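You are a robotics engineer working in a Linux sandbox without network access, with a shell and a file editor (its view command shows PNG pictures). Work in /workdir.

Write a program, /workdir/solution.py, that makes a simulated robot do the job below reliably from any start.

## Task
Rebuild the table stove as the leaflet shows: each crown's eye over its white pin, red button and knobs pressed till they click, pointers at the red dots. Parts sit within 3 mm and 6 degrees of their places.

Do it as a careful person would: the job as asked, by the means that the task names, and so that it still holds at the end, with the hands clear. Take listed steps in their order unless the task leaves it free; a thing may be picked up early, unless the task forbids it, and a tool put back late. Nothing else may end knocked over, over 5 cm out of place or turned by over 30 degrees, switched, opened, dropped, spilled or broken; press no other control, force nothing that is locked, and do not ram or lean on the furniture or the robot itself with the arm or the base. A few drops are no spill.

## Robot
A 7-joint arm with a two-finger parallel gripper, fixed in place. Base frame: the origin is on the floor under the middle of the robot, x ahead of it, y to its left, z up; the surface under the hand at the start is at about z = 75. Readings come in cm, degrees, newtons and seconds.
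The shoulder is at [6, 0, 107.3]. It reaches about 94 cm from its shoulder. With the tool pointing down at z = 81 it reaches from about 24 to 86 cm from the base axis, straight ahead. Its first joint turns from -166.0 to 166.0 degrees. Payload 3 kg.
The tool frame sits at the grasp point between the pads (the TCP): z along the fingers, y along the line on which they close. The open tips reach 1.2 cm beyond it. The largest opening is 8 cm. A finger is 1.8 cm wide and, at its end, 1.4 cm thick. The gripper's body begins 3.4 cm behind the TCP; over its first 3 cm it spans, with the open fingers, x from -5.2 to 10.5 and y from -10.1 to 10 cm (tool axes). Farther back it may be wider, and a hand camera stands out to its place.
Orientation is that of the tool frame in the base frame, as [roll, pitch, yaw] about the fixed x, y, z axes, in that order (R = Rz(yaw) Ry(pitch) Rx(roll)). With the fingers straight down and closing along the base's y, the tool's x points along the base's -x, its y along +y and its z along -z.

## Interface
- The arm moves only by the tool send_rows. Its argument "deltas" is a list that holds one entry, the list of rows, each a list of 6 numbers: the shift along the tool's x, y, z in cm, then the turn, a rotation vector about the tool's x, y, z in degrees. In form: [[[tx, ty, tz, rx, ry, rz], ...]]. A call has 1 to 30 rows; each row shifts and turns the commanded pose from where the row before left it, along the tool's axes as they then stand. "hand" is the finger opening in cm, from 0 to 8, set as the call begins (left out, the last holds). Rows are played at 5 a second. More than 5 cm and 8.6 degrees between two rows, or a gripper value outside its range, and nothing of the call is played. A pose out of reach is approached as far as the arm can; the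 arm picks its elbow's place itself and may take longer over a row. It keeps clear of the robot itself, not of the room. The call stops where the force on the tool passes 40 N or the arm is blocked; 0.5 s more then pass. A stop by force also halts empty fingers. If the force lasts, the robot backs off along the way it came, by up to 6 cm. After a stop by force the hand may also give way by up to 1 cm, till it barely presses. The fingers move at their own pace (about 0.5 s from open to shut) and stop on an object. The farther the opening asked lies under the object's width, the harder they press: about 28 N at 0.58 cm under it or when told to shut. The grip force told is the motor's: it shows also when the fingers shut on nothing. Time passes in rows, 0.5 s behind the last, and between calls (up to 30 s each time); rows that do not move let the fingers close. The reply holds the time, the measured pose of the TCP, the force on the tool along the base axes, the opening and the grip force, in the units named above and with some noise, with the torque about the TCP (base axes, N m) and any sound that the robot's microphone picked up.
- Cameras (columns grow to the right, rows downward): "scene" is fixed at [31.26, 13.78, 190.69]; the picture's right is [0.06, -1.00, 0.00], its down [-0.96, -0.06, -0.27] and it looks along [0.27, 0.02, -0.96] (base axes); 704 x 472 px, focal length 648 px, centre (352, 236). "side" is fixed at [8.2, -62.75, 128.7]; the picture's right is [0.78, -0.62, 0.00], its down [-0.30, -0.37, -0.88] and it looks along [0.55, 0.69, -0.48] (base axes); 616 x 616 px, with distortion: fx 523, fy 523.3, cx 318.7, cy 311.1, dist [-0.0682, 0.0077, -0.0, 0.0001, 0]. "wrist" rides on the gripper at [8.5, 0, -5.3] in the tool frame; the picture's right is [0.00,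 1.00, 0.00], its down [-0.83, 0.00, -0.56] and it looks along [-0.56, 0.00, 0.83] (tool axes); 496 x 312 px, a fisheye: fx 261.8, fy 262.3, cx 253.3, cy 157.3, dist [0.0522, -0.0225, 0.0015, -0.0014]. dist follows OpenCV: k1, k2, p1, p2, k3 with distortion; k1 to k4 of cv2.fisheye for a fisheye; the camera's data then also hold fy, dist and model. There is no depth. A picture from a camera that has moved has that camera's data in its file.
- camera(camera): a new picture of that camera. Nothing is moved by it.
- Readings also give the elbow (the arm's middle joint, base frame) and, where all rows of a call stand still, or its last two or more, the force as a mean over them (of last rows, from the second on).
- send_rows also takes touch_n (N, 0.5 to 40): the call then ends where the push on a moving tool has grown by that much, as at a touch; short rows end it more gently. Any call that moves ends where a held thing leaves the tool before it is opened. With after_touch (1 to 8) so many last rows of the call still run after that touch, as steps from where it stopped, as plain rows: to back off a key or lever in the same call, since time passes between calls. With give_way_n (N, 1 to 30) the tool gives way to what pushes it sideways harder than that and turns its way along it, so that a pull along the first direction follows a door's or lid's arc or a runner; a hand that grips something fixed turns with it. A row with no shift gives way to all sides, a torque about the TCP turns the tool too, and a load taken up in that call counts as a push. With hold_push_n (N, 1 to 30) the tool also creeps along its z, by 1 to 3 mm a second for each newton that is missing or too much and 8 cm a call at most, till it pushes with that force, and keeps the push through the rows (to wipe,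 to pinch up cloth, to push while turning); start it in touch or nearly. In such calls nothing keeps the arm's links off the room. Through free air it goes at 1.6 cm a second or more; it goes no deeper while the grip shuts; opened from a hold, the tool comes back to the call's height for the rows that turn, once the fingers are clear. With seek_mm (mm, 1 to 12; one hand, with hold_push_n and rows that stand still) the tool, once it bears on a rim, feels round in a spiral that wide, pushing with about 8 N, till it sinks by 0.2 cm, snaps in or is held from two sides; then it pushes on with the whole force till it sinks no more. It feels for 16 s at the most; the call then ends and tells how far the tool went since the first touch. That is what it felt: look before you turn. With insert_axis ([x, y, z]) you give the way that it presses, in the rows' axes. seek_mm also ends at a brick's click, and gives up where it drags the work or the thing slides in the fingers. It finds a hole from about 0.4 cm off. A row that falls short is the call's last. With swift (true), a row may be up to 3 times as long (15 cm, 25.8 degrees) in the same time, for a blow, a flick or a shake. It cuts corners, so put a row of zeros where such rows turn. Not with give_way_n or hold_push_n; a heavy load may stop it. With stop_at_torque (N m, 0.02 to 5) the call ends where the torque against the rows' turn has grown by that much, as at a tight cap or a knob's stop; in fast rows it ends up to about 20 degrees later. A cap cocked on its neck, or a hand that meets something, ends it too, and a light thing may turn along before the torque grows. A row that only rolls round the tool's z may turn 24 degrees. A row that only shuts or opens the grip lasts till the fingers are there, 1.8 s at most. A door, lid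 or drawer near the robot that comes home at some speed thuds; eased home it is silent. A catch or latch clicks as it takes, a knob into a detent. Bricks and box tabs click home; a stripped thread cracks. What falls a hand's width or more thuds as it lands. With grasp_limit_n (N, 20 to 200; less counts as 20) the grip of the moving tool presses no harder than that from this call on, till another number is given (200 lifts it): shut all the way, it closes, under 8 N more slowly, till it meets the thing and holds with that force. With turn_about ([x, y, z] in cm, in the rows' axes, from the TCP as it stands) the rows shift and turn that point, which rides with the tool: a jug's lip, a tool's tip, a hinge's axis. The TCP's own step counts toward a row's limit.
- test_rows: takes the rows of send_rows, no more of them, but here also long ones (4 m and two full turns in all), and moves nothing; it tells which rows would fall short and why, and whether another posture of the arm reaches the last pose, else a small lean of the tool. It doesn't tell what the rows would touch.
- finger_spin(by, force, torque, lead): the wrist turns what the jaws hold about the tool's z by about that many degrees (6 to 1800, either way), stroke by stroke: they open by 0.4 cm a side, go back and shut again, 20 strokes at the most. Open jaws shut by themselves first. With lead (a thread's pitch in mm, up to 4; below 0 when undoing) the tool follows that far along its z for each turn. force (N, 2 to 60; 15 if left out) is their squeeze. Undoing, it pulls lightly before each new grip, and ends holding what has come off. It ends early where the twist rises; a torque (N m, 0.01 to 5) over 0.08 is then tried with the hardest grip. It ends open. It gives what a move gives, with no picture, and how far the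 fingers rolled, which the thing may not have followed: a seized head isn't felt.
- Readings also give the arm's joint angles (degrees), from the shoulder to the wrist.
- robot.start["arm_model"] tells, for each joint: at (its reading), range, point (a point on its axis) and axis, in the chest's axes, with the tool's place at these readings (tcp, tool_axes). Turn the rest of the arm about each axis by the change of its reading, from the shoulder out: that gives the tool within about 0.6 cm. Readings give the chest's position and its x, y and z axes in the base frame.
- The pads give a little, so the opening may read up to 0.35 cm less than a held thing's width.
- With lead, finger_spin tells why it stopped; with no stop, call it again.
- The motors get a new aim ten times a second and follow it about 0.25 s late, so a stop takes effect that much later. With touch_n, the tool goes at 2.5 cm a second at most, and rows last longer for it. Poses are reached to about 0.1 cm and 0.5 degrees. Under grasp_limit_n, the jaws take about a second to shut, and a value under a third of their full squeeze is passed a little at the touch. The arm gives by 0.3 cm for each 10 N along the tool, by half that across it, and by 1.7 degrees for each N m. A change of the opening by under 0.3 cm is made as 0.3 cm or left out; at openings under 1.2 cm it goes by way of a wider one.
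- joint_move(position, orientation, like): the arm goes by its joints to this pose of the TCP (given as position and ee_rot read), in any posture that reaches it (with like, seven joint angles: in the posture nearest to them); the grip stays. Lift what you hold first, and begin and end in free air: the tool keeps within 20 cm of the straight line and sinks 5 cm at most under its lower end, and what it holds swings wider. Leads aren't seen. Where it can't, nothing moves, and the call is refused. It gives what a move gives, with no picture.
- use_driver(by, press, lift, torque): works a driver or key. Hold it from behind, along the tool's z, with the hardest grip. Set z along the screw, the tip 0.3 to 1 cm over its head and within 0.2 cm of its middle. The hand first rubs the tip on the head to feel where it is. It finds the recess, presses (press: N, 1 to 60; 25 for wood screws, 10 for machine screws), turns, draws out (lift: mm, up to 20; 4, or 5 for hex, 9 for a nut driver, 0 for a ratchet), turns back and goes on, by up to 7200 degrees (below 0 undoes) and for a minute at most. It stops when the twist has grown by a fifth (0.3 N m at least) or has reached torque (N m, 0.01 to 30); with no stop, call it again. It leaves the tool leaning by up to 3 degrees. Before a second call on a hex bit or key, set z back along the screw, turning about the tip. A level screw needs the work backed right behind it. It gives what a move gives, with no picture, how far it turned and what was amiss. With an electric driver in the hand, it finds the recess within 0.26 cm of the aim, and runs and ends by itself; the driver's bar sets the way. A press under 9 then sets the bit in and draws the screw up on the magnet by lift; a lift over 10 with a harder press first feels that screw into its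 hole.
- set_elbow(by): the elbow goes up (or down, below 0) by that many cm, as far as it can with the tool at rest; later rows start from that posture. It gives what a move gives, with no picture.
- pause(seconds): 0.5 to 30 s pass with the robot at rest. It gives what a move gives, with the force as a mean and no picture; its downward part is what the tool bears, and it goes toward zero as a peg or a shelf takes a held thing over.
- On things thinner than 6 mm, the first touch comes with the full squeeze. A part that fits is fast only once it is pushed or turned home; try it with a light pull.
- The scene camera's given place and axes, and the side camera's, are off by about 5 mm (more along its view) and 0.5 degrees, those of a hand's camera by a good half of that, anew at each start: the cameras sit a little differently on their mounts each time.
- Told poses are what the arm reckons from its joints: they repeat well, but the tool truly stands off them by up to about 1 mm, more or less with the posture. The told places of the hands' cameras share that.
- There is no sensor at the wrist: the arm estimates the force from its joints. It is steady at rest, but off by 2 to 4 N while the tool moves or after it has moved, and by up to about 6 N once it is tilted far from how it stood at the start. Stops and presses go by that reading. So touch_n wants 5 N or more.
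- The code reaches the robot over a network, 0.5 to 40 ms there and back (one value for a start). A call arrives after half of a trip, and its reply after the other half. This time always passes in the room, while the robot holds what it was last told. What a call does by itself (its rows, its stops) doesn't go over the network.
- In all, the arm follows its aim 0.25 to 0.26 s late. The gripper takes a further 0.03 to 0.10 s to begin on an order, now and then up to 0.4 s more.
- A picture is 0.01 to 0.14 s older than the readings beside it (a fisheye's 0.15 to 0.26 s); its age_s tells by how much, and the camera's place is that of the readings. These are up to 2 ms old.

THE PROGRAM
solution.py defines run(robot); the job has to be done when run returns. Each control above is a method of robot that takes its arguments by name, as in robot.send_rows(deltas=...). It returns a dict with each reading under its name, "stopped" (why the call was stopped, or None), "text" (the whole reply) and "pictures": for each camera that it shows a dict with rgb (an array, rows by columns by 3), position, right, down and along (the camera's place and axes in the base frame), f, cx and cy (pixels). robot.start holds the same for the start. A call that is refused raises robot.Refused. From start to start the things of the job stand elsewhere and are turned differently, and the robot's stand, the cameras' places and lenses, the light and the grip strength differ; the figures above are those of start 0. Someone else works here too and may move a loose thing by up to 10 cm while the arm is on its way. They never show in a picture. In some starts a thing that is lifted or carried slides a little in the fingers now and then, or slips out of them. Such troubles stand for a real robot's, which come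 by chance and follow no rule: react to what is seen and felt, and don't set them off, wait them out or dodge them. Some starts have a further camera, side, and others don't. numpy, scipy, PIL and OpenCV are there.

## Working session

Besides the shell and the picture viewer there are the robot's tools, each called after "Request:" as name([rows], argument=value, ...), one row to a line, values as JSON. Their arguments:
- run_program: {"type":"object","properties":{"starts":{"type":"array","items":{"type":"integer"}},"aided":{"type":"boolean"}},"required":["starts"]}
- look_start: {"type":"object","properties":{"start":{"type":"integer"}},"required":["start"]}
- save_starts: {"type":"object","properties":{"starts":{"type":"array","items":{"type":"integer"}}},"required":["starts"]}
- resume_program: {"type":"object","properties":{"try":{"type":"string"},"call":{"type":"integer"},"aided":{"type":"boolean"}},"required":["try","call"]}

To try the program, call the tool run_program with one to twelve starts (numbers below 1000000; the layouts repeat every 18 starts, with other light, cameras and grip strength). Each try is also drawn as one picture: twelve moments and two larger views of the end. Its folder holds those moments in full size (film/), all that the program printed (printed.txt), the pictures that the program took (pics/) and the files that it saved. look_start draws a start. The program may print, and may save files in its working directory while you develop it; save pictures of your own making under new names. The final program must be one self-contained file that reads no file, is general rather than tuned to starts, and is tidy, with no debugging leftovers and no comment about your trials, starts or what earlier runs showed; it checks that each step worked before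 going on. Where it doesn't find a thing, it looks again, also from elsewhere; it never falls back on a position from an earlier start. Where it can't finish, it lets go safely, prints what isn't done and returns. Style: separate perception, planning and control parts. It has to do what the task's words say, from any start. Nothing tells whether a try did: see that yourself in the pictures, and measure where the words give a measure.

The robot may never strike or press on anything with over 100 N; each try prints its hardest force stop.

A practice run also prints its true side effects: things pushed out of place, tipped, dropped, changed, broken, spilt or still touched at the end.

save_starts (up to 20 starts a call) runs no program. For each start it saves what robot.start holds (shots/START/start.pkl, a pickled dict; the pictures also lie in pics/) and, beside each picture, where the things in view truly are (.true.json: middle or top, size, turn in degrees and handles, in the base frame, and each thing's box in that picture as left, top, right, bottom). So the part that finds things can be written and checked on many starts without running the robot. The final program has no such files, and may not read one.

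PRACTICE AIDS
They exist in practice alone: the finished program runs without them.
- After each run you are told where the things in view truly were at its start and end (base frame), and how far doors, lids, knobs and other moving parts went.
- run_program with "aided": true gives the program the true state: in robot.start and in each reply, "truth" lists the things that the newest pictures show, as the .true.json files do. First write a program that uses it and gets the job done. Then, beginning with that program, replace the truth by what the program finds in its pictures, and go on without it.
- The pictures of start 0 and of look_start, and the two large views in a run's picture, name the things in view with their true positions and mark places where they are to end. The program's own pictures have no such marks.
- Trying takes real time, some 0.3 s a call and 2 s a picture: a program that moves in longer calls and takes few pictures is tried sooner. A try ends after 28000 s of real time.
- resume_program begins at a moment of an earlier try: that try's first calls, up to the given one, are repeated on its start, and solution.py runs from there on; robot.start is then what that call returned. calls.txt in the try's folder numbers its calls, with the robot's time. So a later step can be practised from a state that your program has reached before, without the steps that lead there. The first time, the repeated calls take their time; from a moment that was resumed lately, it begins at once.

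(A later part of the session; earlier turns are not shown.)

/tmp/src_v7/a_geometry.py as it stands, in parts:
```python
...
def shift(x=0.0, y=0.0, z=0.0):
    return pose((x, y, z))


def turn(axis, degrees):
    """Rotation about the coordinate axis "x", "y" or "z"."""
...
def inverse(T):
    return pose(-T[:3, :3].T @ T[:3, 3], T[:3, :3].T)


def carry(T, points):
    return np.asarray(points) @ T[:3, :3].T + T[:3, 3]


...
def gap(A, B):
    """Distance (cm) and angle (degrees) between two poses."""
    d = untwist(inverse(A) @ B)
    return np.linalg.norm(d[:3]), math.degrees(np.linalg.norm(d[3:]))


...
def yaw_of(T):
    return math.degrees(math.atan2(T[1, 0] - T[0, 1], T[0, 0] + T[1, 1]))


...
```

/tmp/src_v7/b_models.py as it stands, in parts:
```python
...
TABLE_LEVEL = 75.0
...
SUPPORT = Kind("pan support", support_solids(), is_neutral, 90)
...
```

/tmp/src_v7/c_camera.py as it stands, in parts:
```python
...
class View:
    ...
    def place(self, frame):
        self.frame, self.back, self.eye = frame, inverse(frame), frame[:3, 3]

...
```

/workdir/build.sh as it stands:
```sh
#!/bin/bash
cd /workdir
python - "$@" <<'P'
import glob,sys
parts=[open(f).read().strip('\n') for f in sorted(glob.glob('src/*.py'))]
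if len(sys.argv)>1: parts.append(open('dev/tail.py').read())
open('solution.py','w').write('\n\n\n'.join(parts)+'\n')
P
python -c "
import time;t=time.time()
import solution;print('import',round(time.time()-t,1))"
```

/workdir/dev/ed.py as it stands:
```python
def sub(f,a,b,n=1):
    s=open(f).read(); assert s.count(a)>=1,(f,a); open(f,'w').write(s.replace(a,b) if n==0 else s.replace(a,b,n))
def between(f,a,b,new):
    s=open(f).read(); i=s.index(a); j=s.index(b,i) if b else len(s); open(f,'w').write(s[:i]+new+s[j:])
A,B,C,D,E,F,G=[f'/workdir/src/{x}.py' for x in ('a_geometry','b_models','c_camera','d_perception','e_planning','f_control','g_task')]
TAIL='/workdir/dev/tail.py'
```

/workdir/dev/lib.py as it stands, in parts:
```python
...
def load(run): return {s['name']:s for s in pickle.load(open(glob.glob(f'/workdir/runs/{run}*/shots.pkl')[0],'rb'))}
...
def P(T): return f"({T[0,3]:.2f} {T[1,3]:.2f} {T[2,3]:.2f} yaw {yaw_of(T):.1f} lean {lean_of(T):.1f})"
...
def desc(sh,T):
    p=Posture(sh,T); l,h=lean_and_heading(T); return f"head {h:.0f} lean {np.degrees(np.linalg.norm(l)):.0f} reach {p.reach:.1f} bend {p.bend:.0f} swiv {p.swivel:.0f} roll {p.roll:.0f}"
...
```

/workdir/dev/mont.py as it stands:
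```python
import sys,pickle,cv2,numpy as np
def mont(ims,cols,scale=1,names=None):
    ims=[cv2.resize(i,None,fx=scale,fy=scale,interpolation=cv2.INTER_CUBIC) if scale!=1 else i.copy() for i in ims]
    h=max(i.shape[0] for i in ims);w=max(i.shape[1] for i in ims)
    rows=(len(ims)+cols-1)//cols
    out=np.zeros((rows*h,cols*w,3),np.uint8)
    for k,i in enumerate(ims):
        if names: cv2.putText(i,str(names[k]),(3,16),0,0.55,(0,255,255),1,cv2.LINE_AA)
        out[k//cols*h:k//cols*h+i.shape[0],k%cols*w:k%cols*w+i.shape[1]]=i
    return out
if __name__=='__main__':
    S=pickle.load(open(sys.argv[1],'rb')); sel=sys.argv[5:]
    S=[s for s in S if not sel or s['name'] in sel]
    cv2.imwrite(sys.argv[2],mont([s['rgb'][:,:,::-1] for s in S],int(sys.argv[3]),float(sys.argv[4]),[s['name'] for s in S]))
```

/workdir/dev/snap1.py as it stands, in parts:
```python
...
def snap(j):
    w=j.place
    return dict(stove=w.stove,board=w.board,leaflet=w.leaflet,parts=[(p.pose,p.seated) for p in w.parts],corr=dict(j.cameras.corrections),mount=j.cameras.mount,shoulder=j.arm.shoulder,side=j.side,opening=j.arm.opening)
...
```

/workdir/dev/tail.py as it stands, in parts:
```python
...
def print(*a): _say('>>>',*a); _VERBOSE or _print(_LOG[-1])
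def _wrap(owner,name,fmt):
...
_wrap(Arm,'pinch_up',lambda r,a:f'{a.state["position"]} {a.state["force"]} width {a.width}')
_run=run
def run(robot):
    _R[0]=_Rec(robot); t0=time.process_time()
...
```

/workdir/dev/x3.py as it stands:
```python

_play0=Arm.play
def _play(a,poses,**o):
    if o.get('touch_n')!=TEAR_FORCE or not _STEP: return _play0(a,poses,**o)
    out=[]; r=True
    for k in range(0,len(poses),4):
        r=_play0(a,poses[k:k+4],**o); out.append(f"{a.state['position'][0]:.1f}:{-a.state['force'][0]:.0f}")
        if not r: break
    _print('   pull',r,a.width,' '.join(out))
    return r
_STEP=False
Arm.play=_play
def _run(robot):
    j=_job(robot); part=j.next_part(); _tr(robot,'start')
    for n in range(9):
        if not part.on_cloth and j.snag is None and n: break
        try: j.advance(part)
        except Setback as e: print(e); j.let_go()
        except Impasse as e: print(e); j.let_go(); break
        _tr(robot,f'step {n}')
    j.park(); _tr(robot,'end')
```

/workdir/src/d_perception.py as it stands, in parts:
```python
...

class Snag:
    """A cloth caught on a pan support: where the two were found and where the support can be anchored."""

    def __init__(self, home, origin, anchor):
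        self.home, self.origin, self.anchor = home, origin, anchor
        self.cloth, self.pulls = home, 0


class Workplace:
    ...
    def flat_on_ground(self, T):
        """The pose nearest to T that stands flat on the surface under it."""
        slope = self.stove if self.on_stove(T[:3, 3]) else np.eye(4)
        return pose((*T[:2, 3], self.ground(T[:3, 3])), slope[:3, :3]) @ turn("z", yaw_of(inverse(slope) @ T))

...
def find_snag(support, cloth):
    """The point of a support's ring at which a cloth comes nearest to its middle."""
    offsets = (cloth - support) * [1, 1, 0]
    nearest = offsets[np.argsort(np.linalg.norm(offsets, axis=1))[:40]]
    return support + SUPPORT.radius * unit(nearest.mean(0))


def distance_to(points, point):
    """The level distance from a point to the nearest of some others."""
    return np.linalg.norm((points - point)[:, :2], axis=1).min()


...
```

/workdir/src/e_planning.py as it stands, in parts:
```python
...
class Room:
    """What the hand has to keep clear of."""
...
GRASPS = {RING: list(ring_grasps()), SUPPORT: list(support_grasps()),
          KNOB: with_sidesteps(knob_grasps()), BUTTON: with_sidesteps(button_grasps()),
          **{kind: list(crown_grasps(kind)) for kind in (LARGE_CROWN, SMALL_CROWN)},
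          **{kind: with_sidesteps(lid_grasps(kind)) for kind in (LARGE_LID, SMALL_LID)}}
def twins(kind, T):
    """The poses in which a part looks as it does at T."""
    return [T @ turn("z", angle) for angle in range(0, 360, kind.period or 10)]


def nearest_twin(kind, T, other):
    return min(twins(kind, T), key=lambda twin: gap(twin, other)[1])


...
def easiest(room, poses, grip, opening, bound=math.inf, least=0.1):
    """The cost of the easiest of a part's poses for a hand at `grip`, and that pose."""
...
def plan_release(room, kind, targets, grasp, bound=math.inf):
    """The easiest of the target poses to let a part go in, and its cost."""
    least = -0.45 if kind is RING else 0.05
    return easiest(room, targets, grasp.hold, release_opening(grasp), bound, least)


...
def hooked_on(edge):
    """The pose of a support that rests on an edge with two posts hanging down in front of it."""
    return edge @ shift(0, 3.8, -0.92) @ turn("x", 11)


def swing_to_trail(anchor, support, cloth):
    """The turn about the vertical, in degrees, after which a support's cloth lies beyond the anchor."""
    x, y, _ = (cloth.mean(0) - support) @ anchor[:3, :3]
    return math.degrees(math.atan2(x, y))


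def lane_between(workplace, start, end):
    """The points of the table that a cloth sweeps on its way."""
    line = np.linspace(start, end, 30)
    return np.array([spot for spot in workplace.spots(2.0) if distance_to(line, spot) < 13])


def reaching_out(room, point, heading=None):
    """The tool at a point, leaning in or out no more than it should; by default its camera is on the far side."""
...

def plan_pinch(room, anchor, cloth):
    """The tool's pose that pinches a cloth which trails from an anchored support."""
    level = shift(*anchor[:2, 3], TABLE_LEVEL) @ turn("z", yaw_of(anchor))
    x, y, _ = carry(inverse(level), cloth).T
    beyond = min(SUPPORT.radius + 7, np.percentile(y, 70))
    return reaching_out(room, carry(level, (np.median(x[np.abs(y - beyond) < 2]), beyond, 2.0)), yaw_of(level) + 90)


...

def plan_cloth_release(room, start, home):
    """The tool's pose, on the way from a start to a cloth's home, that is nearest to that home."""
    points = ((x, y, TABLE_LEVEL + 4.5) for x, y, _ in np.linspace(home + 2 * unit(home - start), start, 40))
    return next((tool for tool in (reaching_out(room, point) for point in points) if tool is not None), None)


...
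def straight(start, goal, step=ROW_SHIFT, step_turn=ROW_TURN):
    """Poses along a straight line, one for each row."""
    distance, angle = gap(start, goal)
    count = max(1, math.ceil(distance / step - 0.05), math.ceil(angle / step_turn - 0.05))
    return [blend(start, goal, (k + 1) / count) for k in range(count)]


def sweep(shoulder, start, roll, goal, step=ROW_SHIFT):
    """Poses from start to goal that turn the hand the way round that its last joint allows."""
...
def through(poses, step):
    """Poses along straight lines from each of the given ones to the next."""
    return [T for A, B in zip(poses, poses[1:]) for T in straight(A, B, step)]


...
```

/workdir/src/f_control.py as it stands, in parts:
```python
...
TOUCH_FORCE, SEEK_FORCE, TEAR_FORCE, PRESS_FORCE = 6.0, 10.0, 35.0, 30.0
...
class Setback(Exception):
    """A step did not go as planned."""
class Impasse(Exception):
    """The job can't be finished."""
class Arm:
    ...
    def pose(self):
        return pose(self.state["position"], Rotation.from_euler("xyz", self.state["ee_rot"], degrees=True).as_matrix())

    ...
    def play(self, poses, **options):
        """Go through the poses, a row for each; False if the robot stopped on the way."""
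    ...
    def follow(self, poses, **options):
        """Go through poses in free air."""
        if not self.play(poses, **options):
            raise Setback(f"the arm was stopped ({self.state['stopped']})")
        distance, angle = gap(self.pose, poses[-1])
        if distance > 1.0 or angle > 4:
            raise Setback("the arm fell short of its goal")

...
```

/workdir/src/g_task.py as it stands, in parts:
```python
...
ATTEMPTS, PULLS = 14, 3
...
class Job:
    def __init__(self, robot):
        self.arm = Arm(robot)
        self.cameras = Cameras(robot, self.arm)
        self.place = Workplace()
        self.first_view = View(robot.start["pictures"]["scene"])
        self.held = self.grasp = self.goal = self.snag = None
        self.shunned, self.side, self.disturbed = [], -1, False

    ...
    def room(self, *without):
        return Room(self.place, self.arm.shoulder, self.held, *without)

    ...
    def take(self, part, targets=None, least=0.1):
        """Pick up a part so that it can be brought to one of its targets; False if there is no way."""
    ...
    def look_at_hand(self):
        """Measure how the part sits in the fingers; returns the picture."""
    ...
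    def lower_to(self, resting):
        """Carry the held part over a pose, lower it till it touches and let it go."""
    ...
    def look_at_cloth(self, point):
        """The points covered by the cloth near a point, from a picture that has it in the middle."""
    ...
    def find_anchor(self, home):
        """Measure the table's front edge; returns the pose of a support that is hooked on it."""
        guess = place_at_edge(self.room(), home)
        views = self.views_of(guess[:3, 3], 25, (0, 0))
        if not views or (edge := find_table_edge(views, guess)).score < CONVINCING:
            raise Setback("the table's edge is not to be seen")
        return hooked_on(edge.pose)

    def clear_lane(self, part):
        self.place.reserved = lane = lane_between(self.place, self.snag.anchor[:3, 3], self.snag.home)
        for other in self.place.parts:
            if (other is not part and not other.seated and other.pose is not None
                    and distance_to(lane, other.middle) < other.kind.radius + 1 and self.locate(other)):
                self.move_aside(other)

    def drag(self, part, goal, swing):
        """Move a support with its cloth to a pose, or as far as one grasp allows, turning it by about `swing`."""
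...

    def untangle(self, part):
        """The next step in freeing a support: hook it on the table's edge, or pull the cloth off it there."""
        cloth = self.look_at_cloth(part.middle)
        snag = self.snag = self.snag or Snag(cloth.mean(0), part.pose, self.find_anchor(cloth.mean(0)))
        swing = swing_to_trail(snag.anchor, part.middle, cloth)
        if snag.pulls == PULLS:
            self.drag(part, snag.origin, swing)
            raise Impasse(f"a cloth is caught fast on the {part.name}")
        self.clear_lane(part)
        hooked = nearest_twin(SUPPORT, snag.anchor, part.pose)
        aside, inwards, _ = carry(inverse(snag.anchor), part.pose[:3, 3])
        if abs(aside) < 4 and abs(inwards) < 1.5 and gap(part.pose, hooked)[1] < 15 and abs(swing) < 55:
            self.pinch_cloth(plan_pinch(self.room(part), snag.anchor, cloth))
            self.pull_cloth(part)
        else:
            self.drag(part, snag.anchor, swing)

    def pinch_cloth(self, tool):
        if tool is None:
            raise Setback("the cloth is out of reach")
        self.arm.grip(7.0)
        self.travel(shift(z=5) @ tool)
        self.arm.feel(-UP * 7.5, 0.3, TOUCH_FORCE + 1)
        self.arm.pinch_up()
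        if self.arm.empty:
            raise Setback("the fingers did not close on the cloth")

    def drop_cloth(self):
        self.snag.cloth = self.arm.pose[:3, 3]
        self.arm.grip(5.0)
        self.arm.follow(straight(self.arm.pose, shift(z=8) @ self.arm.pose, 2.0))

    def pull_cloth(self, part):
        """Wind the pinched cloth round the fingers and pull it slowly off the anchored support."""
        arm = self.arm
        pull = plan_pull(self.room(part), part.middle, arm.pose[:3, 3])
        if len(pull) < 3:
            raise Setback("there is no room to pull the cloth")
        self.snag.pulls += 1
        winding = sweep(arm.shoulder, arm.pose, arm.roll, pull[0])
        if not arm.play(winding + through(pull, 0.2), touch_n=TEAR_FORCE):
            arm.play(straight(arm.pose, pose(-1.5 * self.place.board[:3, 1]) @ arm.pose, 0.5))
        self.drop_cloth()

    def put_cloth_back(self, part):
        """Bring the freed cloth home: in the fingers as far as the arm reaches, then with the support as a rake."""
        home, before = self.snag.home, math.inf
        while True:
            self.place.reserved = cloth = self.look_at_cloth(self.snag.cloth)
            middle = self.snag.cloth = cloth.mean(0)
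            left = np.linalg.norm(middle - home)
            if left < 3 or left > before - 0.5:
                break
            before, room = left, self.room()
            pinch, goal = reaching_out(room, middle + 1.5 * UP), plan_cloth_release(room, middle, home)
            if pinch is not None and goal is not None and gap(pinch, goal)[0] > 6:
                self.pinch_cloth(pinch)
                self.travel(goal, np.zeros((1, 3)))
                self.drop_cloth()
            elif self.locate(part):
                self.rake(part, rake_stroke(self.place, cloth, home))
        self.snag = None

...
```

View /workdir/v/a.png

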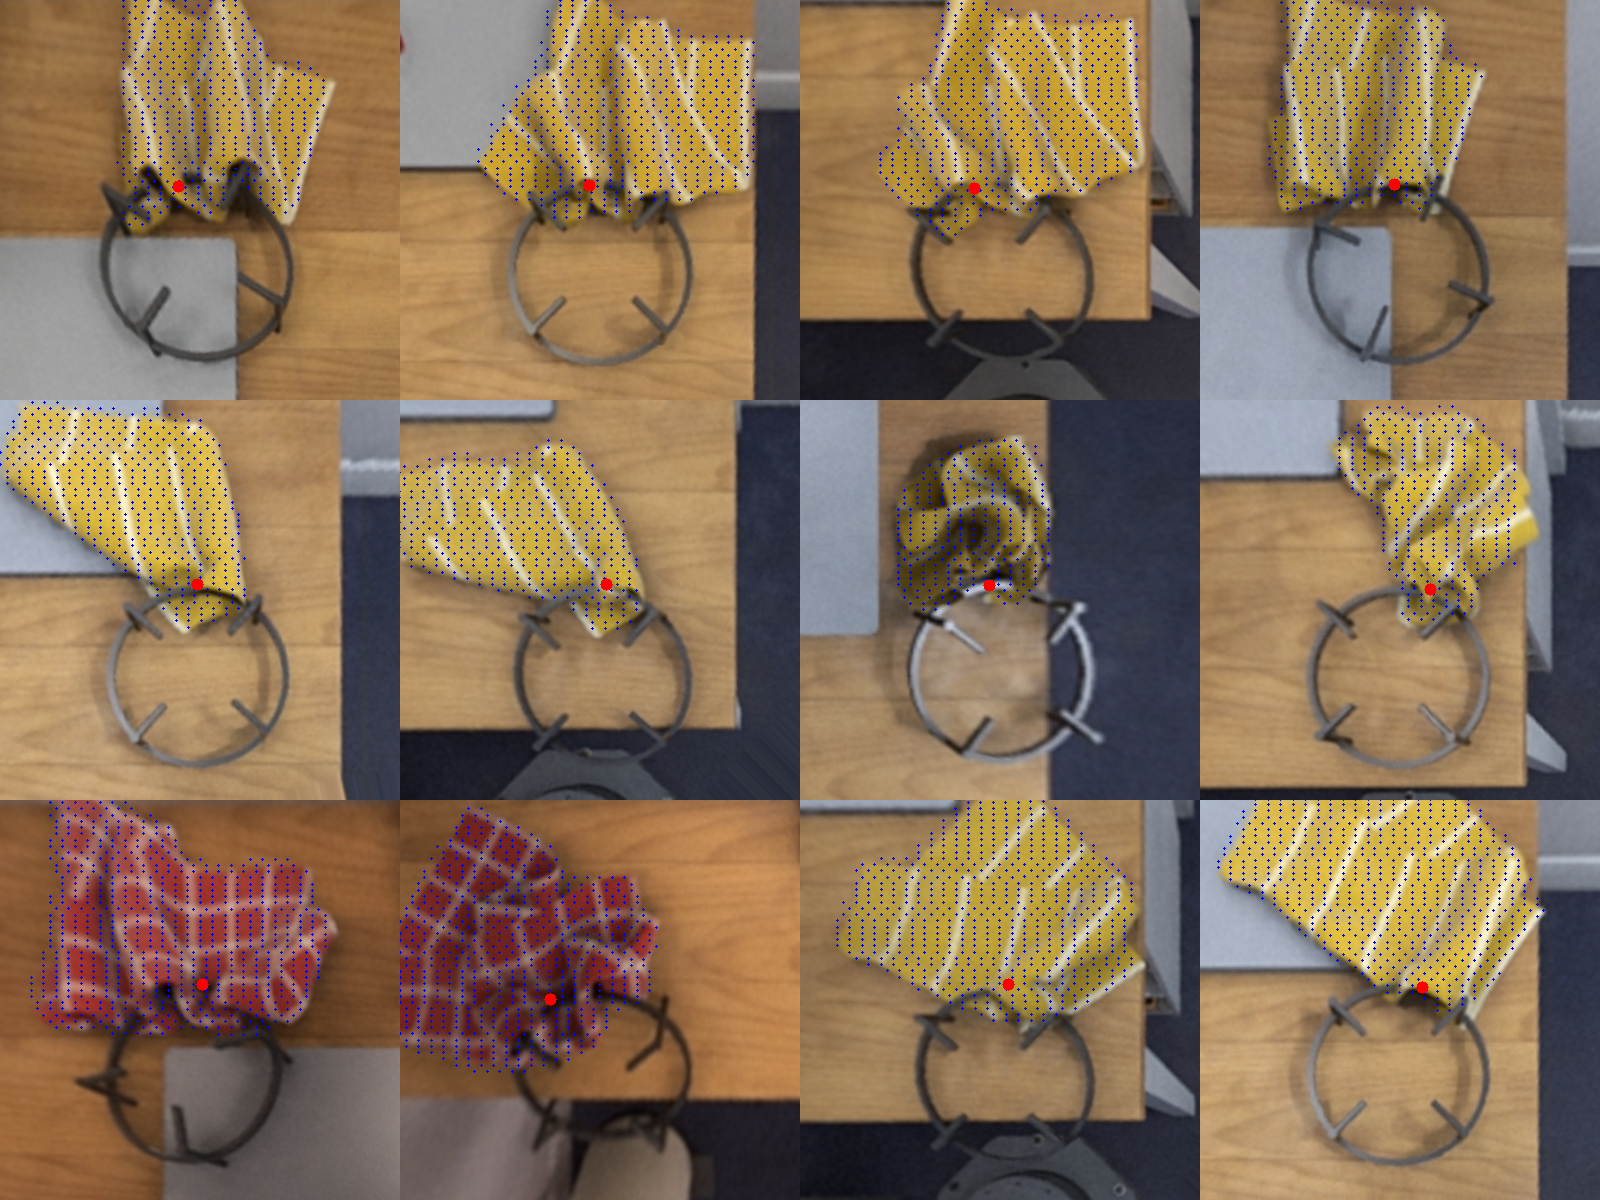

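```bash
cd /workdir && python - <<'P'
exec(open('dev/ed.py').read())
between(E,"def swing_to_trail","def lane_between",'''def swing_to_trail(anchor, support, snag):
    """The turn about the vertical, in degrees, after which a support's cloth trails away from the edge."""
    x, y, _ = (snag - support) @ anchor[:3, :3]
    return math.degrees(math.atan2(x, y))


''')
between(E,"def plan_pinch","def plan_cloth_release",'''def plan_pinch(room, snag, cloth):
    """The tool's pose that pinches a cloth well inside its hem, about 7 cm behind its snag."""
    behind = (cloth - snag) @ room.board[:3, 1]
    around = np.array([(np.linalg.norm(cloth - point, axis=1) < 2.5).mean() for point in cloth])
    costs = (np.linalg.norm(cloth - snag - 7 * room.board[:3, 1], axis=1)
             + 15 * (1 - around / around.max()) + 5 * np.maximum(5.5 - behind, 0))
    x, y, _ = cloth[np.argmin(costs)]
    return reaching_out(room, (x, y, TABLE_LEVEL + 2.0), yaw_of(room.board) + 90)


def plan_pull(room, support, snag, pinch):
    """The waypoints, as far as they are in reach, of a pull that starts slack and loads both hooked posts."""
    back = inverse(room.board)
    (x, y, _), middle = carry(back, snag), carry(back, support)[0]
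    first = y + max(distance_to(snag[None], pinch) - 4, 4)
    points = carry(room.board, [(middle + 1.3 * (x - middle), first + far, 1.7) for far in range(0, 19, 3)])
    return list(itertools.takewhile(lambda tool: tool is not None, (reaching_out(room, point) for point in points)))


''')
between(G,"    def untangle","    def pinch_cloth",'''    def untangle(self, part):
        """The next step in freeing a support: hook it on the table's edge, or pull the cloth off it there."""
        cloth = self.look_at_cloth(part.middle)
        tangle = self.tangle = self.tangle or Tangle(cloth.mean(0), part.pose, self.find_anchor(cloth.mean(0)))
        snag = find_snag(part.middle, cloth)
        swing = swing_to_trail(tangle.anchor, part.middle, snag)
        if tangle.pulls == PULLS:
            self.drag(part, tangle.origin, swing)
            raise Impasse(f"a cloth is caught fast on the {part.name}")
        self.clear_lane(part)
        hooked = nearest_twin(SUPPORT, tangle.anchor, part.pose)
        aside, inwards, _ = carry(inverse(tangle.anchor), part.pose[:3, 3])
        if abs(aside) < 4 and abs(inwards) < 1.5 and gap(part.pose, hooked)[1] < 15 and abs(swing) < 55:
            self.pinch_cloth(plan_pinch(self.room(part), snag, cloth))
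            self.pull_cloth(plan_pull(self.room(part), part.middle, snag, self.arm.pose[:3, 3]))
        else:
            self.drag(part, tangle.anchor, swing)

''')
between(G,"    def pull_cloth","    def put_cloth_back",'''    def pull_cloth(self, pull):
        """Wind the pinched cloth round the fingers and pull it slowly through the waypoints."""
        arm = self.arm
        if len(pull) < 3:
            raise Setback("there is no room to pull the cloth")
        self.tangle.pulls += 1
        arm.follow(straight(arm.pose, pose(pull[0][:3, 3], arm.pose[:3, :3]), 1.0))
        winding = sweep(arm.shoulder, arm.pose, arm.roll, pull[0])
        if not arm.play(winding + through(pull, 0.2), touch_n=TEAR_FORCE):
            arm.play(straight(arm.pose, pose(-1.5 * self.place.board[:3, 1]) @ arm.pose, 0.5))
        self.drop_cloth()

''')
sub(G,"self.snag","self.tangle",0); sub(D,"class Snag:","class Tangle:"); sub(TAIL,"j.snag","j.tangle",0)
sub('dev/x3.py',"j.snag","j.tangle",0)
sub(TAIL,"_run=run\n","_wrap(None,'find_snag',lambda r,s,c:f'{np.round(r-s,1)}')\n_run=run\n")
P
grep -n "snag\|Snag" src/*.py | grep -v "find_snag" | head -30; sed -i 's/^_STEP=False/_STEP=True/' dev/x3.py && python dev/mk.py dev/x3.py 029_start15@269 029_start2@386 029_start7@253
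```

```text
src/e_planning.py:325:def swing_to_trail(anchor, support, snag):
src/e_planning.py:327:    x, y, _ = (snag - support) @ anchor[:3, :3]
src/e_planning.py:347:def plan_pinch(room, snag, cloth):
src/e_planning.py:348:    """The tool's pose that pinches a cloth well inside its hem, about 7 cm behind its snag."""
src/e_planning.py:349:    behind = (cloth - snag) @ room.board[:3, 1]
src/e_planning.py:351:    costs = (np.linalg.norm(cloth - snag - 7 * room.board[:3, 1], axis=1)
src/e_planning.py:357:def plan_pull(room, support, snag, pinch):
src/e_planning.py:360:    (x, y, _), middle = carry(back, snag), carry(back, support)[0]
src/e_planning.py:361:    first = y + max(distance_to(snag[None], pinch) - 4, 4)
src/g_task.py:472:        swing = swing_to_trail(tangle.anchor, part.middle, snag)
src/g_task.py:480:            self.pinch_cloth(plan_pinch(self.room(part), snag, cloth))
src/g_task.py:481:            self.pull_cloth(plan_pull(self.room(part), part.middle, snag, self.arm.pose[:3, 3]))
```

Request:
resume_program(try="029_start15", call=269, aided=true)

```text
start 15: the program ran to its end; ended at 687 s after 186 calls; force stops 0; side effects: none; picture: runs/048_start15/film.png
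truly, at the start (base frame, cm): cream table stove middle [62.7, 21.0, 80.0], turned -90.0 degrees; steel drip ring middle [56.5, 56.0, 76.9], turned -90.0 degrees; large brass crown middle [77.4, 44.4, 77.2], turned -115.0 degrees; large black burner lid middle [68.2, 44.6, 76.9], turned -90.0 degrees; round pan support middle [73.5, 56.2, 78.5], turned -100.0 degrees; steel drip ring middle [48.5, -18.9, 76.6], turned -17.0 degrees; small brass crown middle [77.4, -2.4, 77.2], turned -65.0 degrees; small black burner lid middle [68.2, -2.6, 76.9], turned -90.0 degrees; round pan support middle [77.8, -22.6, 78.0], turned -68.0 degrees; black stove knob middle [60.5, 44.6, 77.4], turned -60.0 degrees; black stove knob middle [61.5, -9.2, 77.4], turned 6.0 degrees; red spark button middle [53.5, -4.9, 77.1], turned -132.0 degrees; grey stove board middle [65.7, 21.0, 75.6], turned -90.0 degrees
truly, at the end (base frame, cm): cream table stove middle [62.7, 21.0, 80.0], turned -90.0 degrees; steel drip ring middle [65.1, 29.8, 82.4], turned -161.0 degrees; large brass crown middle [65.6, 29.8, 83.2], turned -90.0 degrees; large black burner lid middle [65.1, 29.8, 84.3], turned -85.0 degrees; round pan support middle [65.1, 29.8, 84.0], turned 0.0 degrees; steel drip ring middle [65.1, 12.2, 82.4], turned 18.0 degrees; small brass crown middle [65.6, 12.2, 83.2], turned -90.0 degrees; small black burner lid middle [64.9, 12.1, 84.3], turned -141.0 degrees; round pan support middle [27.4, -26.6, 76.4], turned -90.0 degrees; black stove knob middle [60.5, 44.6, 77.4], turned -60.0 degrees; black stove knob middle [60.4, -2.7, 77.4], turned 15.0 degrees; red spark button middle [53.5, -4.9, 77.1], turned -132.0 degrees
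state 029_start15@269
#1 start [('round ', [77.8, -22.6, 78.0], -68.0, 7), ('grey s', [65.7, 21.0, 75.6], -90.0, 0)]
#68 step 0 [('round ', [40.0, -25.2, 77.4], -90.0, 0), ('yellow', [54.9, -25.8, 76.3], None, None)]
#102 step 1 [('round ', [27.2, -25.9, 76.4], -87.0, 12), ('yellow', [42.0, -25.1, 76.0], None, None)]
   pull True 0.23 38.4:-1 38.4:-0 38.4:0 38.4:0 38.8:4 39.5:7 40.3:8 40.8:22 42.3:16 43.5:-0 43.6:-1 44.5:-1 45.2:-0 46.0:1 46.9:1 47.7:-1 48.4:-1 49.3:-1 50.1:-2 50.9:0 51.7:-1 52.4:0 53.2:0 54.0:-1 55.0:1 55.7:-1 56.4:0
#153 step 2 [('round ', [27.4, -26.6, 76.4], -90.0, 12), ('yellow', [52.7, -27.2, 76.2], None, None)]
#183 step 3 [('round ', [27.4, -26.6, 76.4], -90.0, 12), ('grey s', [65.7, 21.0, 75.6], -90.0, 0), ('yellow', [92.9, -22.3, 76.7], None, None)]
#186 end [('round ', [27.4, -26.6, 76.4], -90.0, 12)]
```

Request:
resume_program(try="029_start7", call=253, aided=true)

```text
start 7: the program ran to its end; ended at 542 s after 128 calls; force stops 0; side effects: none; picture: runs/049_start7/film.png
truly, at the start (base frame, cm): cream table stove middle [55.6, 9.8, 79.5], turned -93.0 degrees; steel drip ring middle [56.5, 46.0, 76.9], turned -90.0 degrees; large brass crown middle [77.4, 34.4, 77.2], turned -115.0 degrees; large black burner lid middle [68.2, 34.6, 76.9], turned -90.0 degrees; round pan support middle [79.6, 50.6, 78.0], turned -122.0 degrees; steel drip ring middle [56.9, -25.7, 76.9], turned 89.0 degrees; small brass crown middle [77.4, -12.4, 77.2], turned -65.0 degrees; small black burner lid middle [68.2, -12.6, 76.9], turned -90.0 degrees; round pan support middle [75.3, -28.6, 78.0], turned -81.0 degrees; black stove knob middle [60.5, 34.6, 77.4], turned -60.0 degrees; black stove knob middle [49.7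, -12.6, 77.4], turned 176.0 degrees; red spark button middle [47.5, -20.3, 75.9], turned 180.0 degrees
truly, at the end (base frame, cm): cream table stove middle [55.6, 9.8, 79.5], turned -93.0 degrees; steel drip ring middle [58.1, 18.4, 82.1], turned 168.0 degrees; large brass crown middle [58.6, 18.4, 83.0], turned -93.0 degrees; large black burner lid middle [58.1, 18.5, 84.0], turned -8.0 degrees; round pan support middle [79.6, 50.6, 78.0], turned -122.0 degrees; steel drip ring middle [57.4, 0.8, 82.1], turned 171.0 degrees; small brass crown middle [57.9, 0.8, 83.0], turned -91.0 degrees; small black burner lid middle [57.4, 0.8, 84.0], turned -26.0 degrees; round pan support middle [75.3, -28.6, 78.0], turned -81.0 degrees; black stove knob middle [60.5, 34.6, 77.4], turned -60.0 degrees; black stove knob middle [49.7, -12.6, 77.4], turned 176.0 degrees; red spark button middle [47.5, -20.3, 75.9], turned 180.0 degrees
state 029_start7@253
#1 start [('round ', [79.6, 50.6, 78.0], -122.0, 7), ('grey s', [65.7, 11.0, 75.6], -90.0, 0)]
#20 t419 >>> no grasp is in reach
#22 step 0 [('round ', [79.6, 50.6, 78.0], -122.0, 7)]
#34 t436 >>> no grasp is in reach
#35 step 1 [('round ', [79.6, 50.6, 78.0], -122.0, 7), ('red te', [90.5, 53.3, 76.7], None, None), ('grey s', [65.7, 11.0, 75.6], -90.0, 0)]
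#47 t450 >>> no grasp is in reach
#48 step 2 [('round ', [79.6, 50.6, 78.0], -122.0, 7), ('red te', [90.5, 53.3, 76.7], None, None), ('grey s', [65.7, 11.0, 75.6], -90.0, 0)]
#60 t463 >>> no grasp is in reach
#61 step 3 [('round ', [79.6, 50.6, 78.0], -122.0, 7), ('red te', [90.5, 53.3, 76.7], None, None), ('grey s', [65.7, 11.0, 75.6], -90.0, 0)]
#73 t477 >>> no grasp is in reach
#74 step 4 [('round ', [79.6, 50.6, 78.0], -122.0, 7), ('red te', [90.5, 53.3, 76.7], None, None), ('grey s', [65.7, 11.0, 75.6], -90.0, 0)]
#86 t491 >>> no grasp is in reach
#87 step 5 [('round ', [79.6, 50.6, 78.0], -122.0, 7), ('red te', [90.5, 53.3, 76.7], None, None), ('grey s', [65.7, 11.0, 75.6], -90.0, 0)]
#99 t507 >>> no grasp is in reach
#100 step 6 [('round ', [79.6, 50.6, 78.0], -122.0, 7), ('red te', [90.5, 53.3, 76.7], None, None), ('grey s', [65.7, 11.0, 75.6], -90.0, 0)]
#112 t522 >>> no grasp is in reach
#113 step 7 [('round ', [79.6, 50.6, 78.0], -122.0, 7), ('red te', [90.5, 53.3, 76.7], None, None), ('grey s', [65.7, 11.0, 75.6], -90.0, 0)]
#125 t536 >>> no grasp is in reach
#126 step 8 [('round ', [79.6, 50.6, 78.0], -122.0, 7), ('red te', [90.5, 53.3, 76.7], None, None), ('grey s', [65.7, 11.0, 75.6], -90.0, 0)]
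#128 end [('round ', [79.6, 50.6, 78.0], -122.0, 7)]
```

```bash
cd /workdir && grep -v "  fit in\|  identify\|  refit\|turn in\|is_home" runs/049_start7/log.txt | cut -c1-200 | head -12; cat dev/c3.py;  grep -v "  fit in\|  identify\|  refit\|turn in\|is_home" runs/040_start7/log.txt | cut -c1-200 | head -30; cat runs/040_start7/printed.txt | cut -c1-400
```

```text
#8 t402 examine left pan support at [79.7 51.1 77.1] -> True (79.41 50.47 75.73 yaw 57.8 lean 7.1)
#14 t410 look_at_cloth [91.  53.  76.7] area 346 home None
#20 t419 find_table_edge 0.89 (23.56 52.01 74.92 yaw -89.9 lean 0.0) [-0.00 0.97 -0.05 | -0.0 0.0 0.1]
#20 t419 find_snag [7.2 0.1 0. ]
#20 t419 swing_to_trail -1
#20 t419 plan_grasp left pan support NONE
#20 t419 plan_grasp left pan support NONE
#20 t419 plan_grasp left pan support NONE
#20 t419 plan_grasp left pan support NONE
#20 t419 >>> no grasp is in reach
#28 t429 examine left pan support at [79.5 50.7 77.7] -> True (79.44 50.51 75.72 yaw 57.8 lean 7.0)
#34 t436 look_at_cloth [91.1 52.9 76.7] area 347 home [91.  53.  76.7]
exec(open('/workdir/dev/lib.py').read())
for run,home in (('029_start15',(92.2,-19.9,76.7)),('029_start2',(96.8,-24.9,76.7)),('029_start7',(91,53,76.7))):
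    f=f'dev/snap/{run}.pkl'
    if not os.path.exists(f): f=f'runs/{run}/snap.pkl'
    S=pickle.load(open(f,'rb')); call={'029_start15':269,'029_start2':386,'029_start7':253}[run]; s=S[max(c for c in S if c<=call)]
    w=Workplace(); w.stove,w.board,w.leaflet=s['stove'],s['board'],s['leaflet']
    for p,(T,seated) in zip(w.parts,s['parts']): p.pose,p.seated=T,seated
    part=next(p for p in w.parts if not p.seated); room=Room(w,s['shoulder'],part); print(run,s['shoulder'])
    for x in (47,):
        g=w.board@shift(np.sign(carry(inverse(w.board),home)[0])*x,-42,-1.2); A=hooked_on(g)
        res=[]
        for k,tgt in enumerate(twins(SUPPORT,A)):
            for gr in GRASPS[SUPPORT]:
                b=plan_release(room,SUPPORT,[tgt],gr)[0]
                if b<np.inf: res.append((b+gr.cost,k,desc(room.shoulder,tgt@gr.take)))
        res.sort(); pin=plan_pinch(room,A,carry(g,[(0,y,0) for y in np.arange(10,30,0.5)])); pl=plan_pull(room,A[:3,3],pin[:3,3])
        print(' ',x,P(A),len(res),[f'{c:.1f} {k} {d}' for c,k,d in res[:2]],'\n      pinch',desc(room.shoulder,pin),[desc(room.shoulder,t) for t in pl], P(place_at_edge(room,np.array(home))))
#8 t402 examine left pan support at [79.7 51.1 77.1] -> True (79.40 50.46 75.73 yaw 57.8 lean 7.1)
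#14 t409 look_at_cloth [91.1 52.9 76.7] area 346 home None
#14 t409 plan_grasp left pan support cost 1.0 [4.74 4.74 4.16 | -11.8 28.4 43.9] head -166 lean 25 reach 69.0 bend 36 roll -138
#25 t426 find_in_hand score 0.77 change [0.03 0.06 0.01 | 0.3 -0.2 -0.3] width 0.67
#30 t440    ! stopped in row 16: the force on the tool changed by as much  None [21.96, 40.34, 77.25] [-3.1, -0.8, 1.4] 0.67 
#32 t444 advance ==== left pan support False
#41 t453 examine left pan support at [27.4 45.1 77. ] -> True (27.44 45.11 74.16 yaw -0.3 lean 13.5)
#47 t464 look_at_cloth [36.6 53.1 76.7] area 358 home [91.1 52.9 76.7]
#52 t477    ! stopped in row 25: the force on the tool changed by as much  None [41.13, 51.62, 76.57] [-0.4, -1.2, 2.2] 6.0 
#164 t630    ! stopped in row 5: the force on the tool passed its limit at  None [51.74, 48.2, 76.87] [-7.9, -1.9, 4.3] 0.29 
#167 t637    ! stopped in row 3: the force on the tool passed its limit at  None [51.66, 45.7, 76.85] [-4.2, -1.6, 2.2] 0.29 
#170 t642    ! stopped in row 4: the force on the tool passed its limit at  None [51.63, 44.95, 76.88] [-4.4, -0.4, 4.8] 0.29 
#174 t649    ! stopped in row 4: the force on the tool passed its limit at  None [51.77, 47.71, 76.8] [-4.8, -2.3, 5.0] 0.29 
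#183 t668 cpu 10
state 029_start7@253
#1 start [('round ', [79.6, 50.6, 78.0], -122.0, 7), ('grey s', [65.7, 11.0, 75.6], -90.0, 0)]
#33 step 0 [('round ', [26.9, 45.0, 76.4], -90.0, 13), ('red te', [35.1, 51.7, 76.1], None, None)]
(41.13 51.46 76.18 yaw -63.4 lean 180.0) head 20 lean 0 reach 54.5 bend 30 roll 36
#54 shut 0.3 (41.16 51.54 76.70 yaw -159.9 lean 179.5) [('round ', [26.9, 45.0, 76.4], -90.0, 13), ('red te', [35.4, 51.5, 76.2], None, None)]
#57 wound 0.3 (37.54 51.56 76.76 yaw 89.8 lean 179.5) [-1.15  0.71  3.62] [('round ', [26.7, 44.2, 76.3], -99.0, 14), ('red te', [35.4, 49.2, 76.7], None, None)]
0.0:0 0.2:1 0.5:2 0.7:3 0.9:2 1.1:4 1.3:2 1.6:3 1.8:3 2.0:2 2.2:4 2.4:5 2.6:5 2.7:6 2.9:6 3.0:8 3.2:8 3.3:11 3.5:10 3.6:12 3.8:14 3.9:17 4.0:7 4.2:4 4.4:3
#83 w0.3 (41.91 51.97 76.75 yaw 40.0 lean 179.5) [2. 2. 1.] [('round ', [27.1, 44.4, 76.5], -96.0, 10), ('red te', [37.6, 49.3, 76.6], None, None)]
4.6:8 4.7:8 4.9:10 5.0:9 5.2:11 5.3:7 5.5:8 5.6:9 5.8:10 5.9:12 6.1:14 6.2:16 6.3:17 6.4:22 6.5:14 6.6:13 6.8:14 6.9:16 7.0:20 7.1:20 7.2:24 7.2:22 7.3:25 7.4:24 7.4:22
#109 w0.3 (45.69 49.76 76.73 yaw 54.0 lean 179.5) [22. -1. -4.] [('round ', [27.9, 44.7, 76.9], -90.0, 5), ('red te', [39.7, 48.5, 76.6], None, None), ('grey s', [65.7, 11.0, 75.6], -90.0, 0)]
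7.5:23 7.5:16 7.7:7 7.8:7 8.0:9 8.1:8 8.3:8 8.4:9 8.6:8 8.7:8 8.9:8 9.0:8 9.2:8 9.3:9 9.5:13 9.6:16 9.7:24 9.8:30 9.8:24 9.8:28 9.9:19 9.9:20 10.0:22 10.1:26 10.1:17
#135 w0.29 (48.97 45.68 76.77 yaw 53.2 lean 179.3) [17. -3. -5.] [('round ', [28.1, 46.5, 77.3], -90.0, 1), ('red te', [42.6, 46.7, 76.9], None, None), ('grey s', [66.5, 10.8, 75.6], -91.0, 0)]
10.2:15 10.4:13 10.5:14 10.6:16 10.7:19 10.8:22 10.9:19 11.0:17 11.1:13 11.2:10 11.4:8 11.5:10 11.7:10 11.8:3 12.1:2 12.3:4 12.5:4 12.7:3 12.9:3 13.1:2 13.3:4 13.6:3 13.8:20 13.9:12 14.0:13
#161 w0.29 (51.86 51.00 76.77 yaw 115.1 lean 179.2) [12. -5. -3.] [('round ', [35.7, 49.4, 77.4], -84.0, 0), ('round ', [75.4, -30.4, 78.0], -86.0, 7), ('red te', [47.4, 50.8, 77.1], None, None), ('grey s', [68.0, 9.4, 75.6], -93.0, 0)]
14.1:16 14.2:21 14.3:32 STOP 13.9:7 14.1:17 14.2:33 STOP 13.8:4 14.0:17 14.1:32 STOP 13.7:3 13.9:20 14.0:32 14.0:36 STOP 13.5:5 13.7:5 13.9:4 14.1:3 14.3:4 14.5:5 14.7:7 14.9:4
#183 w0.29 [('round ', [36.6, 47.7, 77.4], -99.0, 0), ('round ', [75.4, -30.5, 78.0], -86.0, 7), ('red te', [46.9, 52.5, 77.1], None, None)]
```

```bash
cd /workdir && cat > dev/c5.py <<'P'
exec(open('/workdir/dev/lib.py').read())
run,call='029_start7',253
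f=f'dev/snap/{run}.pkl'
if not os.path.exists(f): f=f'runs/{run}/snap.pkl'
S=pickle.load(open(f,'rb')); s=S[max(c for c in S if c<=call)]
w=Workplace(); w.stove,w.board,w.leaflet=s['stove'],s['board'],s['leaflet']
for p,(T,seated) in zip(w.parts,s['parts']): p.pose,p.seated=T,seated
part=next(p for p in w.parts if not p.seated); room=Room(w,s['shoulder'],part); sh=s['shoulder']
print(P(part.pose))
A=hooked_on(shift(23.56,52.01,74.92)@turn('z',-89.9))
way=part.pose[:3,3]-A[:3,3]
for g in GRASPS[SUPPORT]:
    for src in twins(SUPPORT,part.pose):
        c,_=easiest(room,[src],g.take,g.opening)
        if c<np.inf:
            print(f'{g.cost:.1f} {c:.1f}',np.round((src@g.take)[:3,3],1),desc(sh,src@g.take))
            for stop in (A,*(w.flat_on_ground(pose(sh_*way)@A) for sh_ in (0.25,0.45,0.65))):
                t=nearest_twin(SUPPORT,stop,src); print('      ',f'{plan_release(room,SUPPORT,[t],g)[0]:.1f}',np.round((t@g.hold)[:3,3],1),desc(sh,t@g.hold))
P
python dev/c5.py
```

```text
(79.52 50.90 75.07 yaw 57.9 lean 6.6)
0.6 1.6 [73.3 49.8 79.8] head -166 lean 19 reach 70.6 bend 45 swiv 7 roll -146
       inf [21.9 47.3 77.2] head -133 lean 33 reach 44.4 bend 20 swiv 86 roll -55
       inf [35.7 47.  79.1] head -135 lean 24 reach 54.9 bend 13 swiv 13 roll -151
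       inf [46.1 46.8 80.3] head -135 lean 24 reach 60.1 bend 19 swiv 5 roll -180
       inf [56.6 46.6 80.3] head -135 lean 24 reach 53.7 bend 4 swiv 3 roll -186
1.0 0.3 [73.3 49.8 79.8] head -166 lean 25 reach 69.3 bend 36 swiv 12 roll -139
       inf [21.9 47.3 77.2] head -133 lean 38 reach 43.4 bend 26 swiv 96 roll -42
       inf [35.7 47.  79.2] head -135 lean 30 reach 53.0 bend 7 swiv 48 roll -114
       inf [46.1 46.8 80.4] head -135 lean 30 reach 59.0 bend 12 swiv 6 roll -168
       inf [56.5 46.5 80.4] head -135 lean 30 reach 65.8 bend 22 swiv 2 roll -181
1.4 0.0 [73.3 49.8 79.8] head -166 lean 31 reach 68.4 bend 28 swiv 19 roll -130
       inf [21.9 47.3 77.2] head -132 lean 44 reach 42.4 bend 32 swiv 102 roll -32
       inf [35.7 47.  79.2] head -135 lean 36 reach 50.3 bend 9 swiv 119 roll -42
       inf [46.1 46.8 80.4] head -135 lean 36 reach 56.8 bend 4 swiv 41 roll -132
       inf [56.5 46.5 80.4] head -135 lean 36 reach 63.8 bend 13 swiv 4 roll -188
2.4 0.0 [73.3 49.8 79.8] head 14 lean 31 reach 68.4 bend 28 swiv 19 roll 50
       inf [21.9 47.3 77.2] head 48 lean 44 reach 42.4 bend 32 swiv 102 roll -212
       inf [35.7 47.  79.2] head 45 lean 36 reach 50.3 bend 9 swiv 119 roll -222
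       inf [46.1 46.8 80.4] head 45 lean 36 reach 56.8 bend 4 swiv 41 roll 48
       inf [56.5 46.5 80.4] head 45 lean 36 reach 63.8 bend 13 swiv 4 roll -8
2.0 0.3 [73.3 49.8 79.8] head 14 lean 25 reach 69.3 bend 36 swiv 12 roll 41
       inf [21.9 47.3 77.2] head 47 lean 38 reach 43.4 bend 26 swiv 96 roll -222
       inf [35.7 47.  79.2] head 45 lean 30 reach 53.0 bend 7 swiv 48 roll 66
       inf [46.1 46.8 80.4] head 45 lean 30 reach 59.0 bend 12 swiv 6 roll 12
       inf [56.5 46.5 80.4] head 45 lean 30 reach 65.8 bend 22 swiv 2 roll -1
1.6 1.6 [73.3 49.8 79.8] head 14 lean 19 reach 70.6 bend 45 swiv 7 roll 34
       inf [21.9 47.3 77.2] head 47 lean 33 reach 44.4 bend 20 swiv 86 roll 125
       inf [35.7 47.  79.1] head 45 lean 24 reach 54.9 bend 13 swiv 13 roll 29
       inf [46.1 46.8 80.3] head 45 lean 24 reach 60.1 bend 19 swiv 5 roll 0
       inf [56.6 46.6 80.3] head 45 lean 24 reach 53.7 bend 4 swiv 3 roll -6
```

```bash
cd /workdir && python - <<'P'
exec(open('dev/ed.py').read())
between(G,"    def drag(","    def untangle",'''    def drag(self, part, goal, swing):
        """Move a support with its cloth to a pose, or as far as one grasp allows, turning it by about `swing`."""
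        way = part.pose[:3, 3] - goal[:3, 3]
        for share, spare in [(0, 0), *itertools.product((0.25, 0.45, 0.65), (0, -45, 45, -90, 90))]:
            stop = self.place.flat_on_ground(pose(share * way) @ goal) if share else goal

            def targets(source, stop=stop, spare=spare):
                return [nearest_twin(SUPPORT, stop, turn("z", swing) @ source) @ turn("z", spare)]

            if self.take(part, targets):
                self.look_at_hand()
                self.lower_to(*targets(part.pose))
                return
        raise Setback("no grasp is in reach")

''')
P
python dev/mk.py dev/x3.py 029_start15@269 029_start2@386 029_start7@253
```

```text
(no output)
```

Request:
resume_program(try="029_start7", call=253, aided=true)

```text
start 7: the program ran to its end; ended at 920 s after 316 calls; force stops 1, the hardest at 42 N; side effects: none; picture: runs/050_start7/film.png
truly, at the start (base frame, cm): cream table stove middle [55.6, 9.8, 79.5], turned -93.0 degrees; steel drip ring middle [56.5, 46.0, 76.9], turned -90.0 degrees; large brass crown middle [77.4, 34.4, 77.2], turned -115.0 degrees; large black burner lid middle [68.2, 34.6, 76.9], turned -90.0 degrees; round pan support middle [79.6, 50.6, 78.0], turned -122.0 degrees; steel drip ring middle [56.9, -25.7, 76.9], turned 89.0 degrees; small brass crown middle [77.4, -12.4, 77.2], turned -65.0 degrees; small black burner lid middle [68.2, -12.6, 76.9], turned -90.0 degrees; round pan support middle [75.3, -28.6, 78.0], turned -81.0 degrees; black stove knob middle [60.5, 34.6, 77.4], turned -60.0 degrees; black stove knob middle [49.7, -12.6, 77.4], turned 176.0 degrees; red spark button middle [47.5, -20.3, 75.9], turned 180.0 degrees
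truly, at the end (base frame, cm): cream table stove middle [53.7, 9.9, 79.5], turned -90.0 degrees; steel drip ring middle [55.8, 18.7, 82.1], turned 171.0 degrees; large brass crown middle [56.3, 18.7, 83.0], turned -90.0 degrees; large black burner lid middle [55.7, 18.7, 84.0], turned -5.0 degrees; round pan support middle [42.4, 55.6, 78.0], turned 120.0 degrees; steel drip ring middle [55.9, 1.1, 82.1], turned 173.0 degrees; small brass crown middle [56.4, 1.1, 83.0], turned -89.0 degrees; small black burner lid middle [55.9, 1.1, 84.0], turned -24.0 degrees; round pan support middle [75.2, -28.3, 78.0], turned -80.0 degrees; black stove knob middle [57.0, 34.9, 77.4], turned -57.0 degrees; black stove knob middle [48.8, -12.9, 77.4], turned 180.0 degrees; red spark button middle [47.5, -20.3, 75.9], turned 180.0 degrees
state 029_start7@253
#1 start [('round ', [79.6, 50.6, 78.0], -122.0, 7), ('grey s', [65.7, 11.0, 75.6], -90.0, 0)]
#41 step 0 [('round ', [40.3, 51.6, 77.4], -135.0, 0), ('red te', [52.0, 52.5, 76.7], None, None)]
#64 t482 >>> the hand met something on its way down
#67 step 1 [('round ', [40.3, 51.6, 77.4], -135.0, 0), ('red te', [52.0, 52.5, 76.6], None, None)]
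#89 t515 >>> the hand met something on its way down
#92 step 2 [('round ', [40.3, 51.6, 77.4], -135.0, 0), ('red te', [52.0, 52.5, 76.6], None, None)]
#126 step 3 [('round ', [27.0, 52.2, 76.4], -89.0, 14), ('red te', [34.6, 57.4, 76.1], None, None)]
   pull False 0.29 37.3:1 37.2:1 37.3:2 37.4:-1 37.4:1 37.2:2 37.2:4 37.4:8 38.2:10 39.0:10 39.4:19 40.8:18 41.4:20 41.7:35 43.8:23 44.3:16 45.1:10 45.4:12 45.9:23 46.4:32 47.0:-1
#172 step 4 [('round ', [27.2, 51.1, 76.3], -90.0, 12), ('red te', [45.2, 52.9, 76.9], None, None)]
#314 step 5 [('round ', [42.4, 55.6, 78.0], 120.0, 5), ('red te', [86.5, 52.4, 76.1], None, None)]
#316 end [('round ', [42.4, 55.6, 78.0], 120.0, 5)]
```

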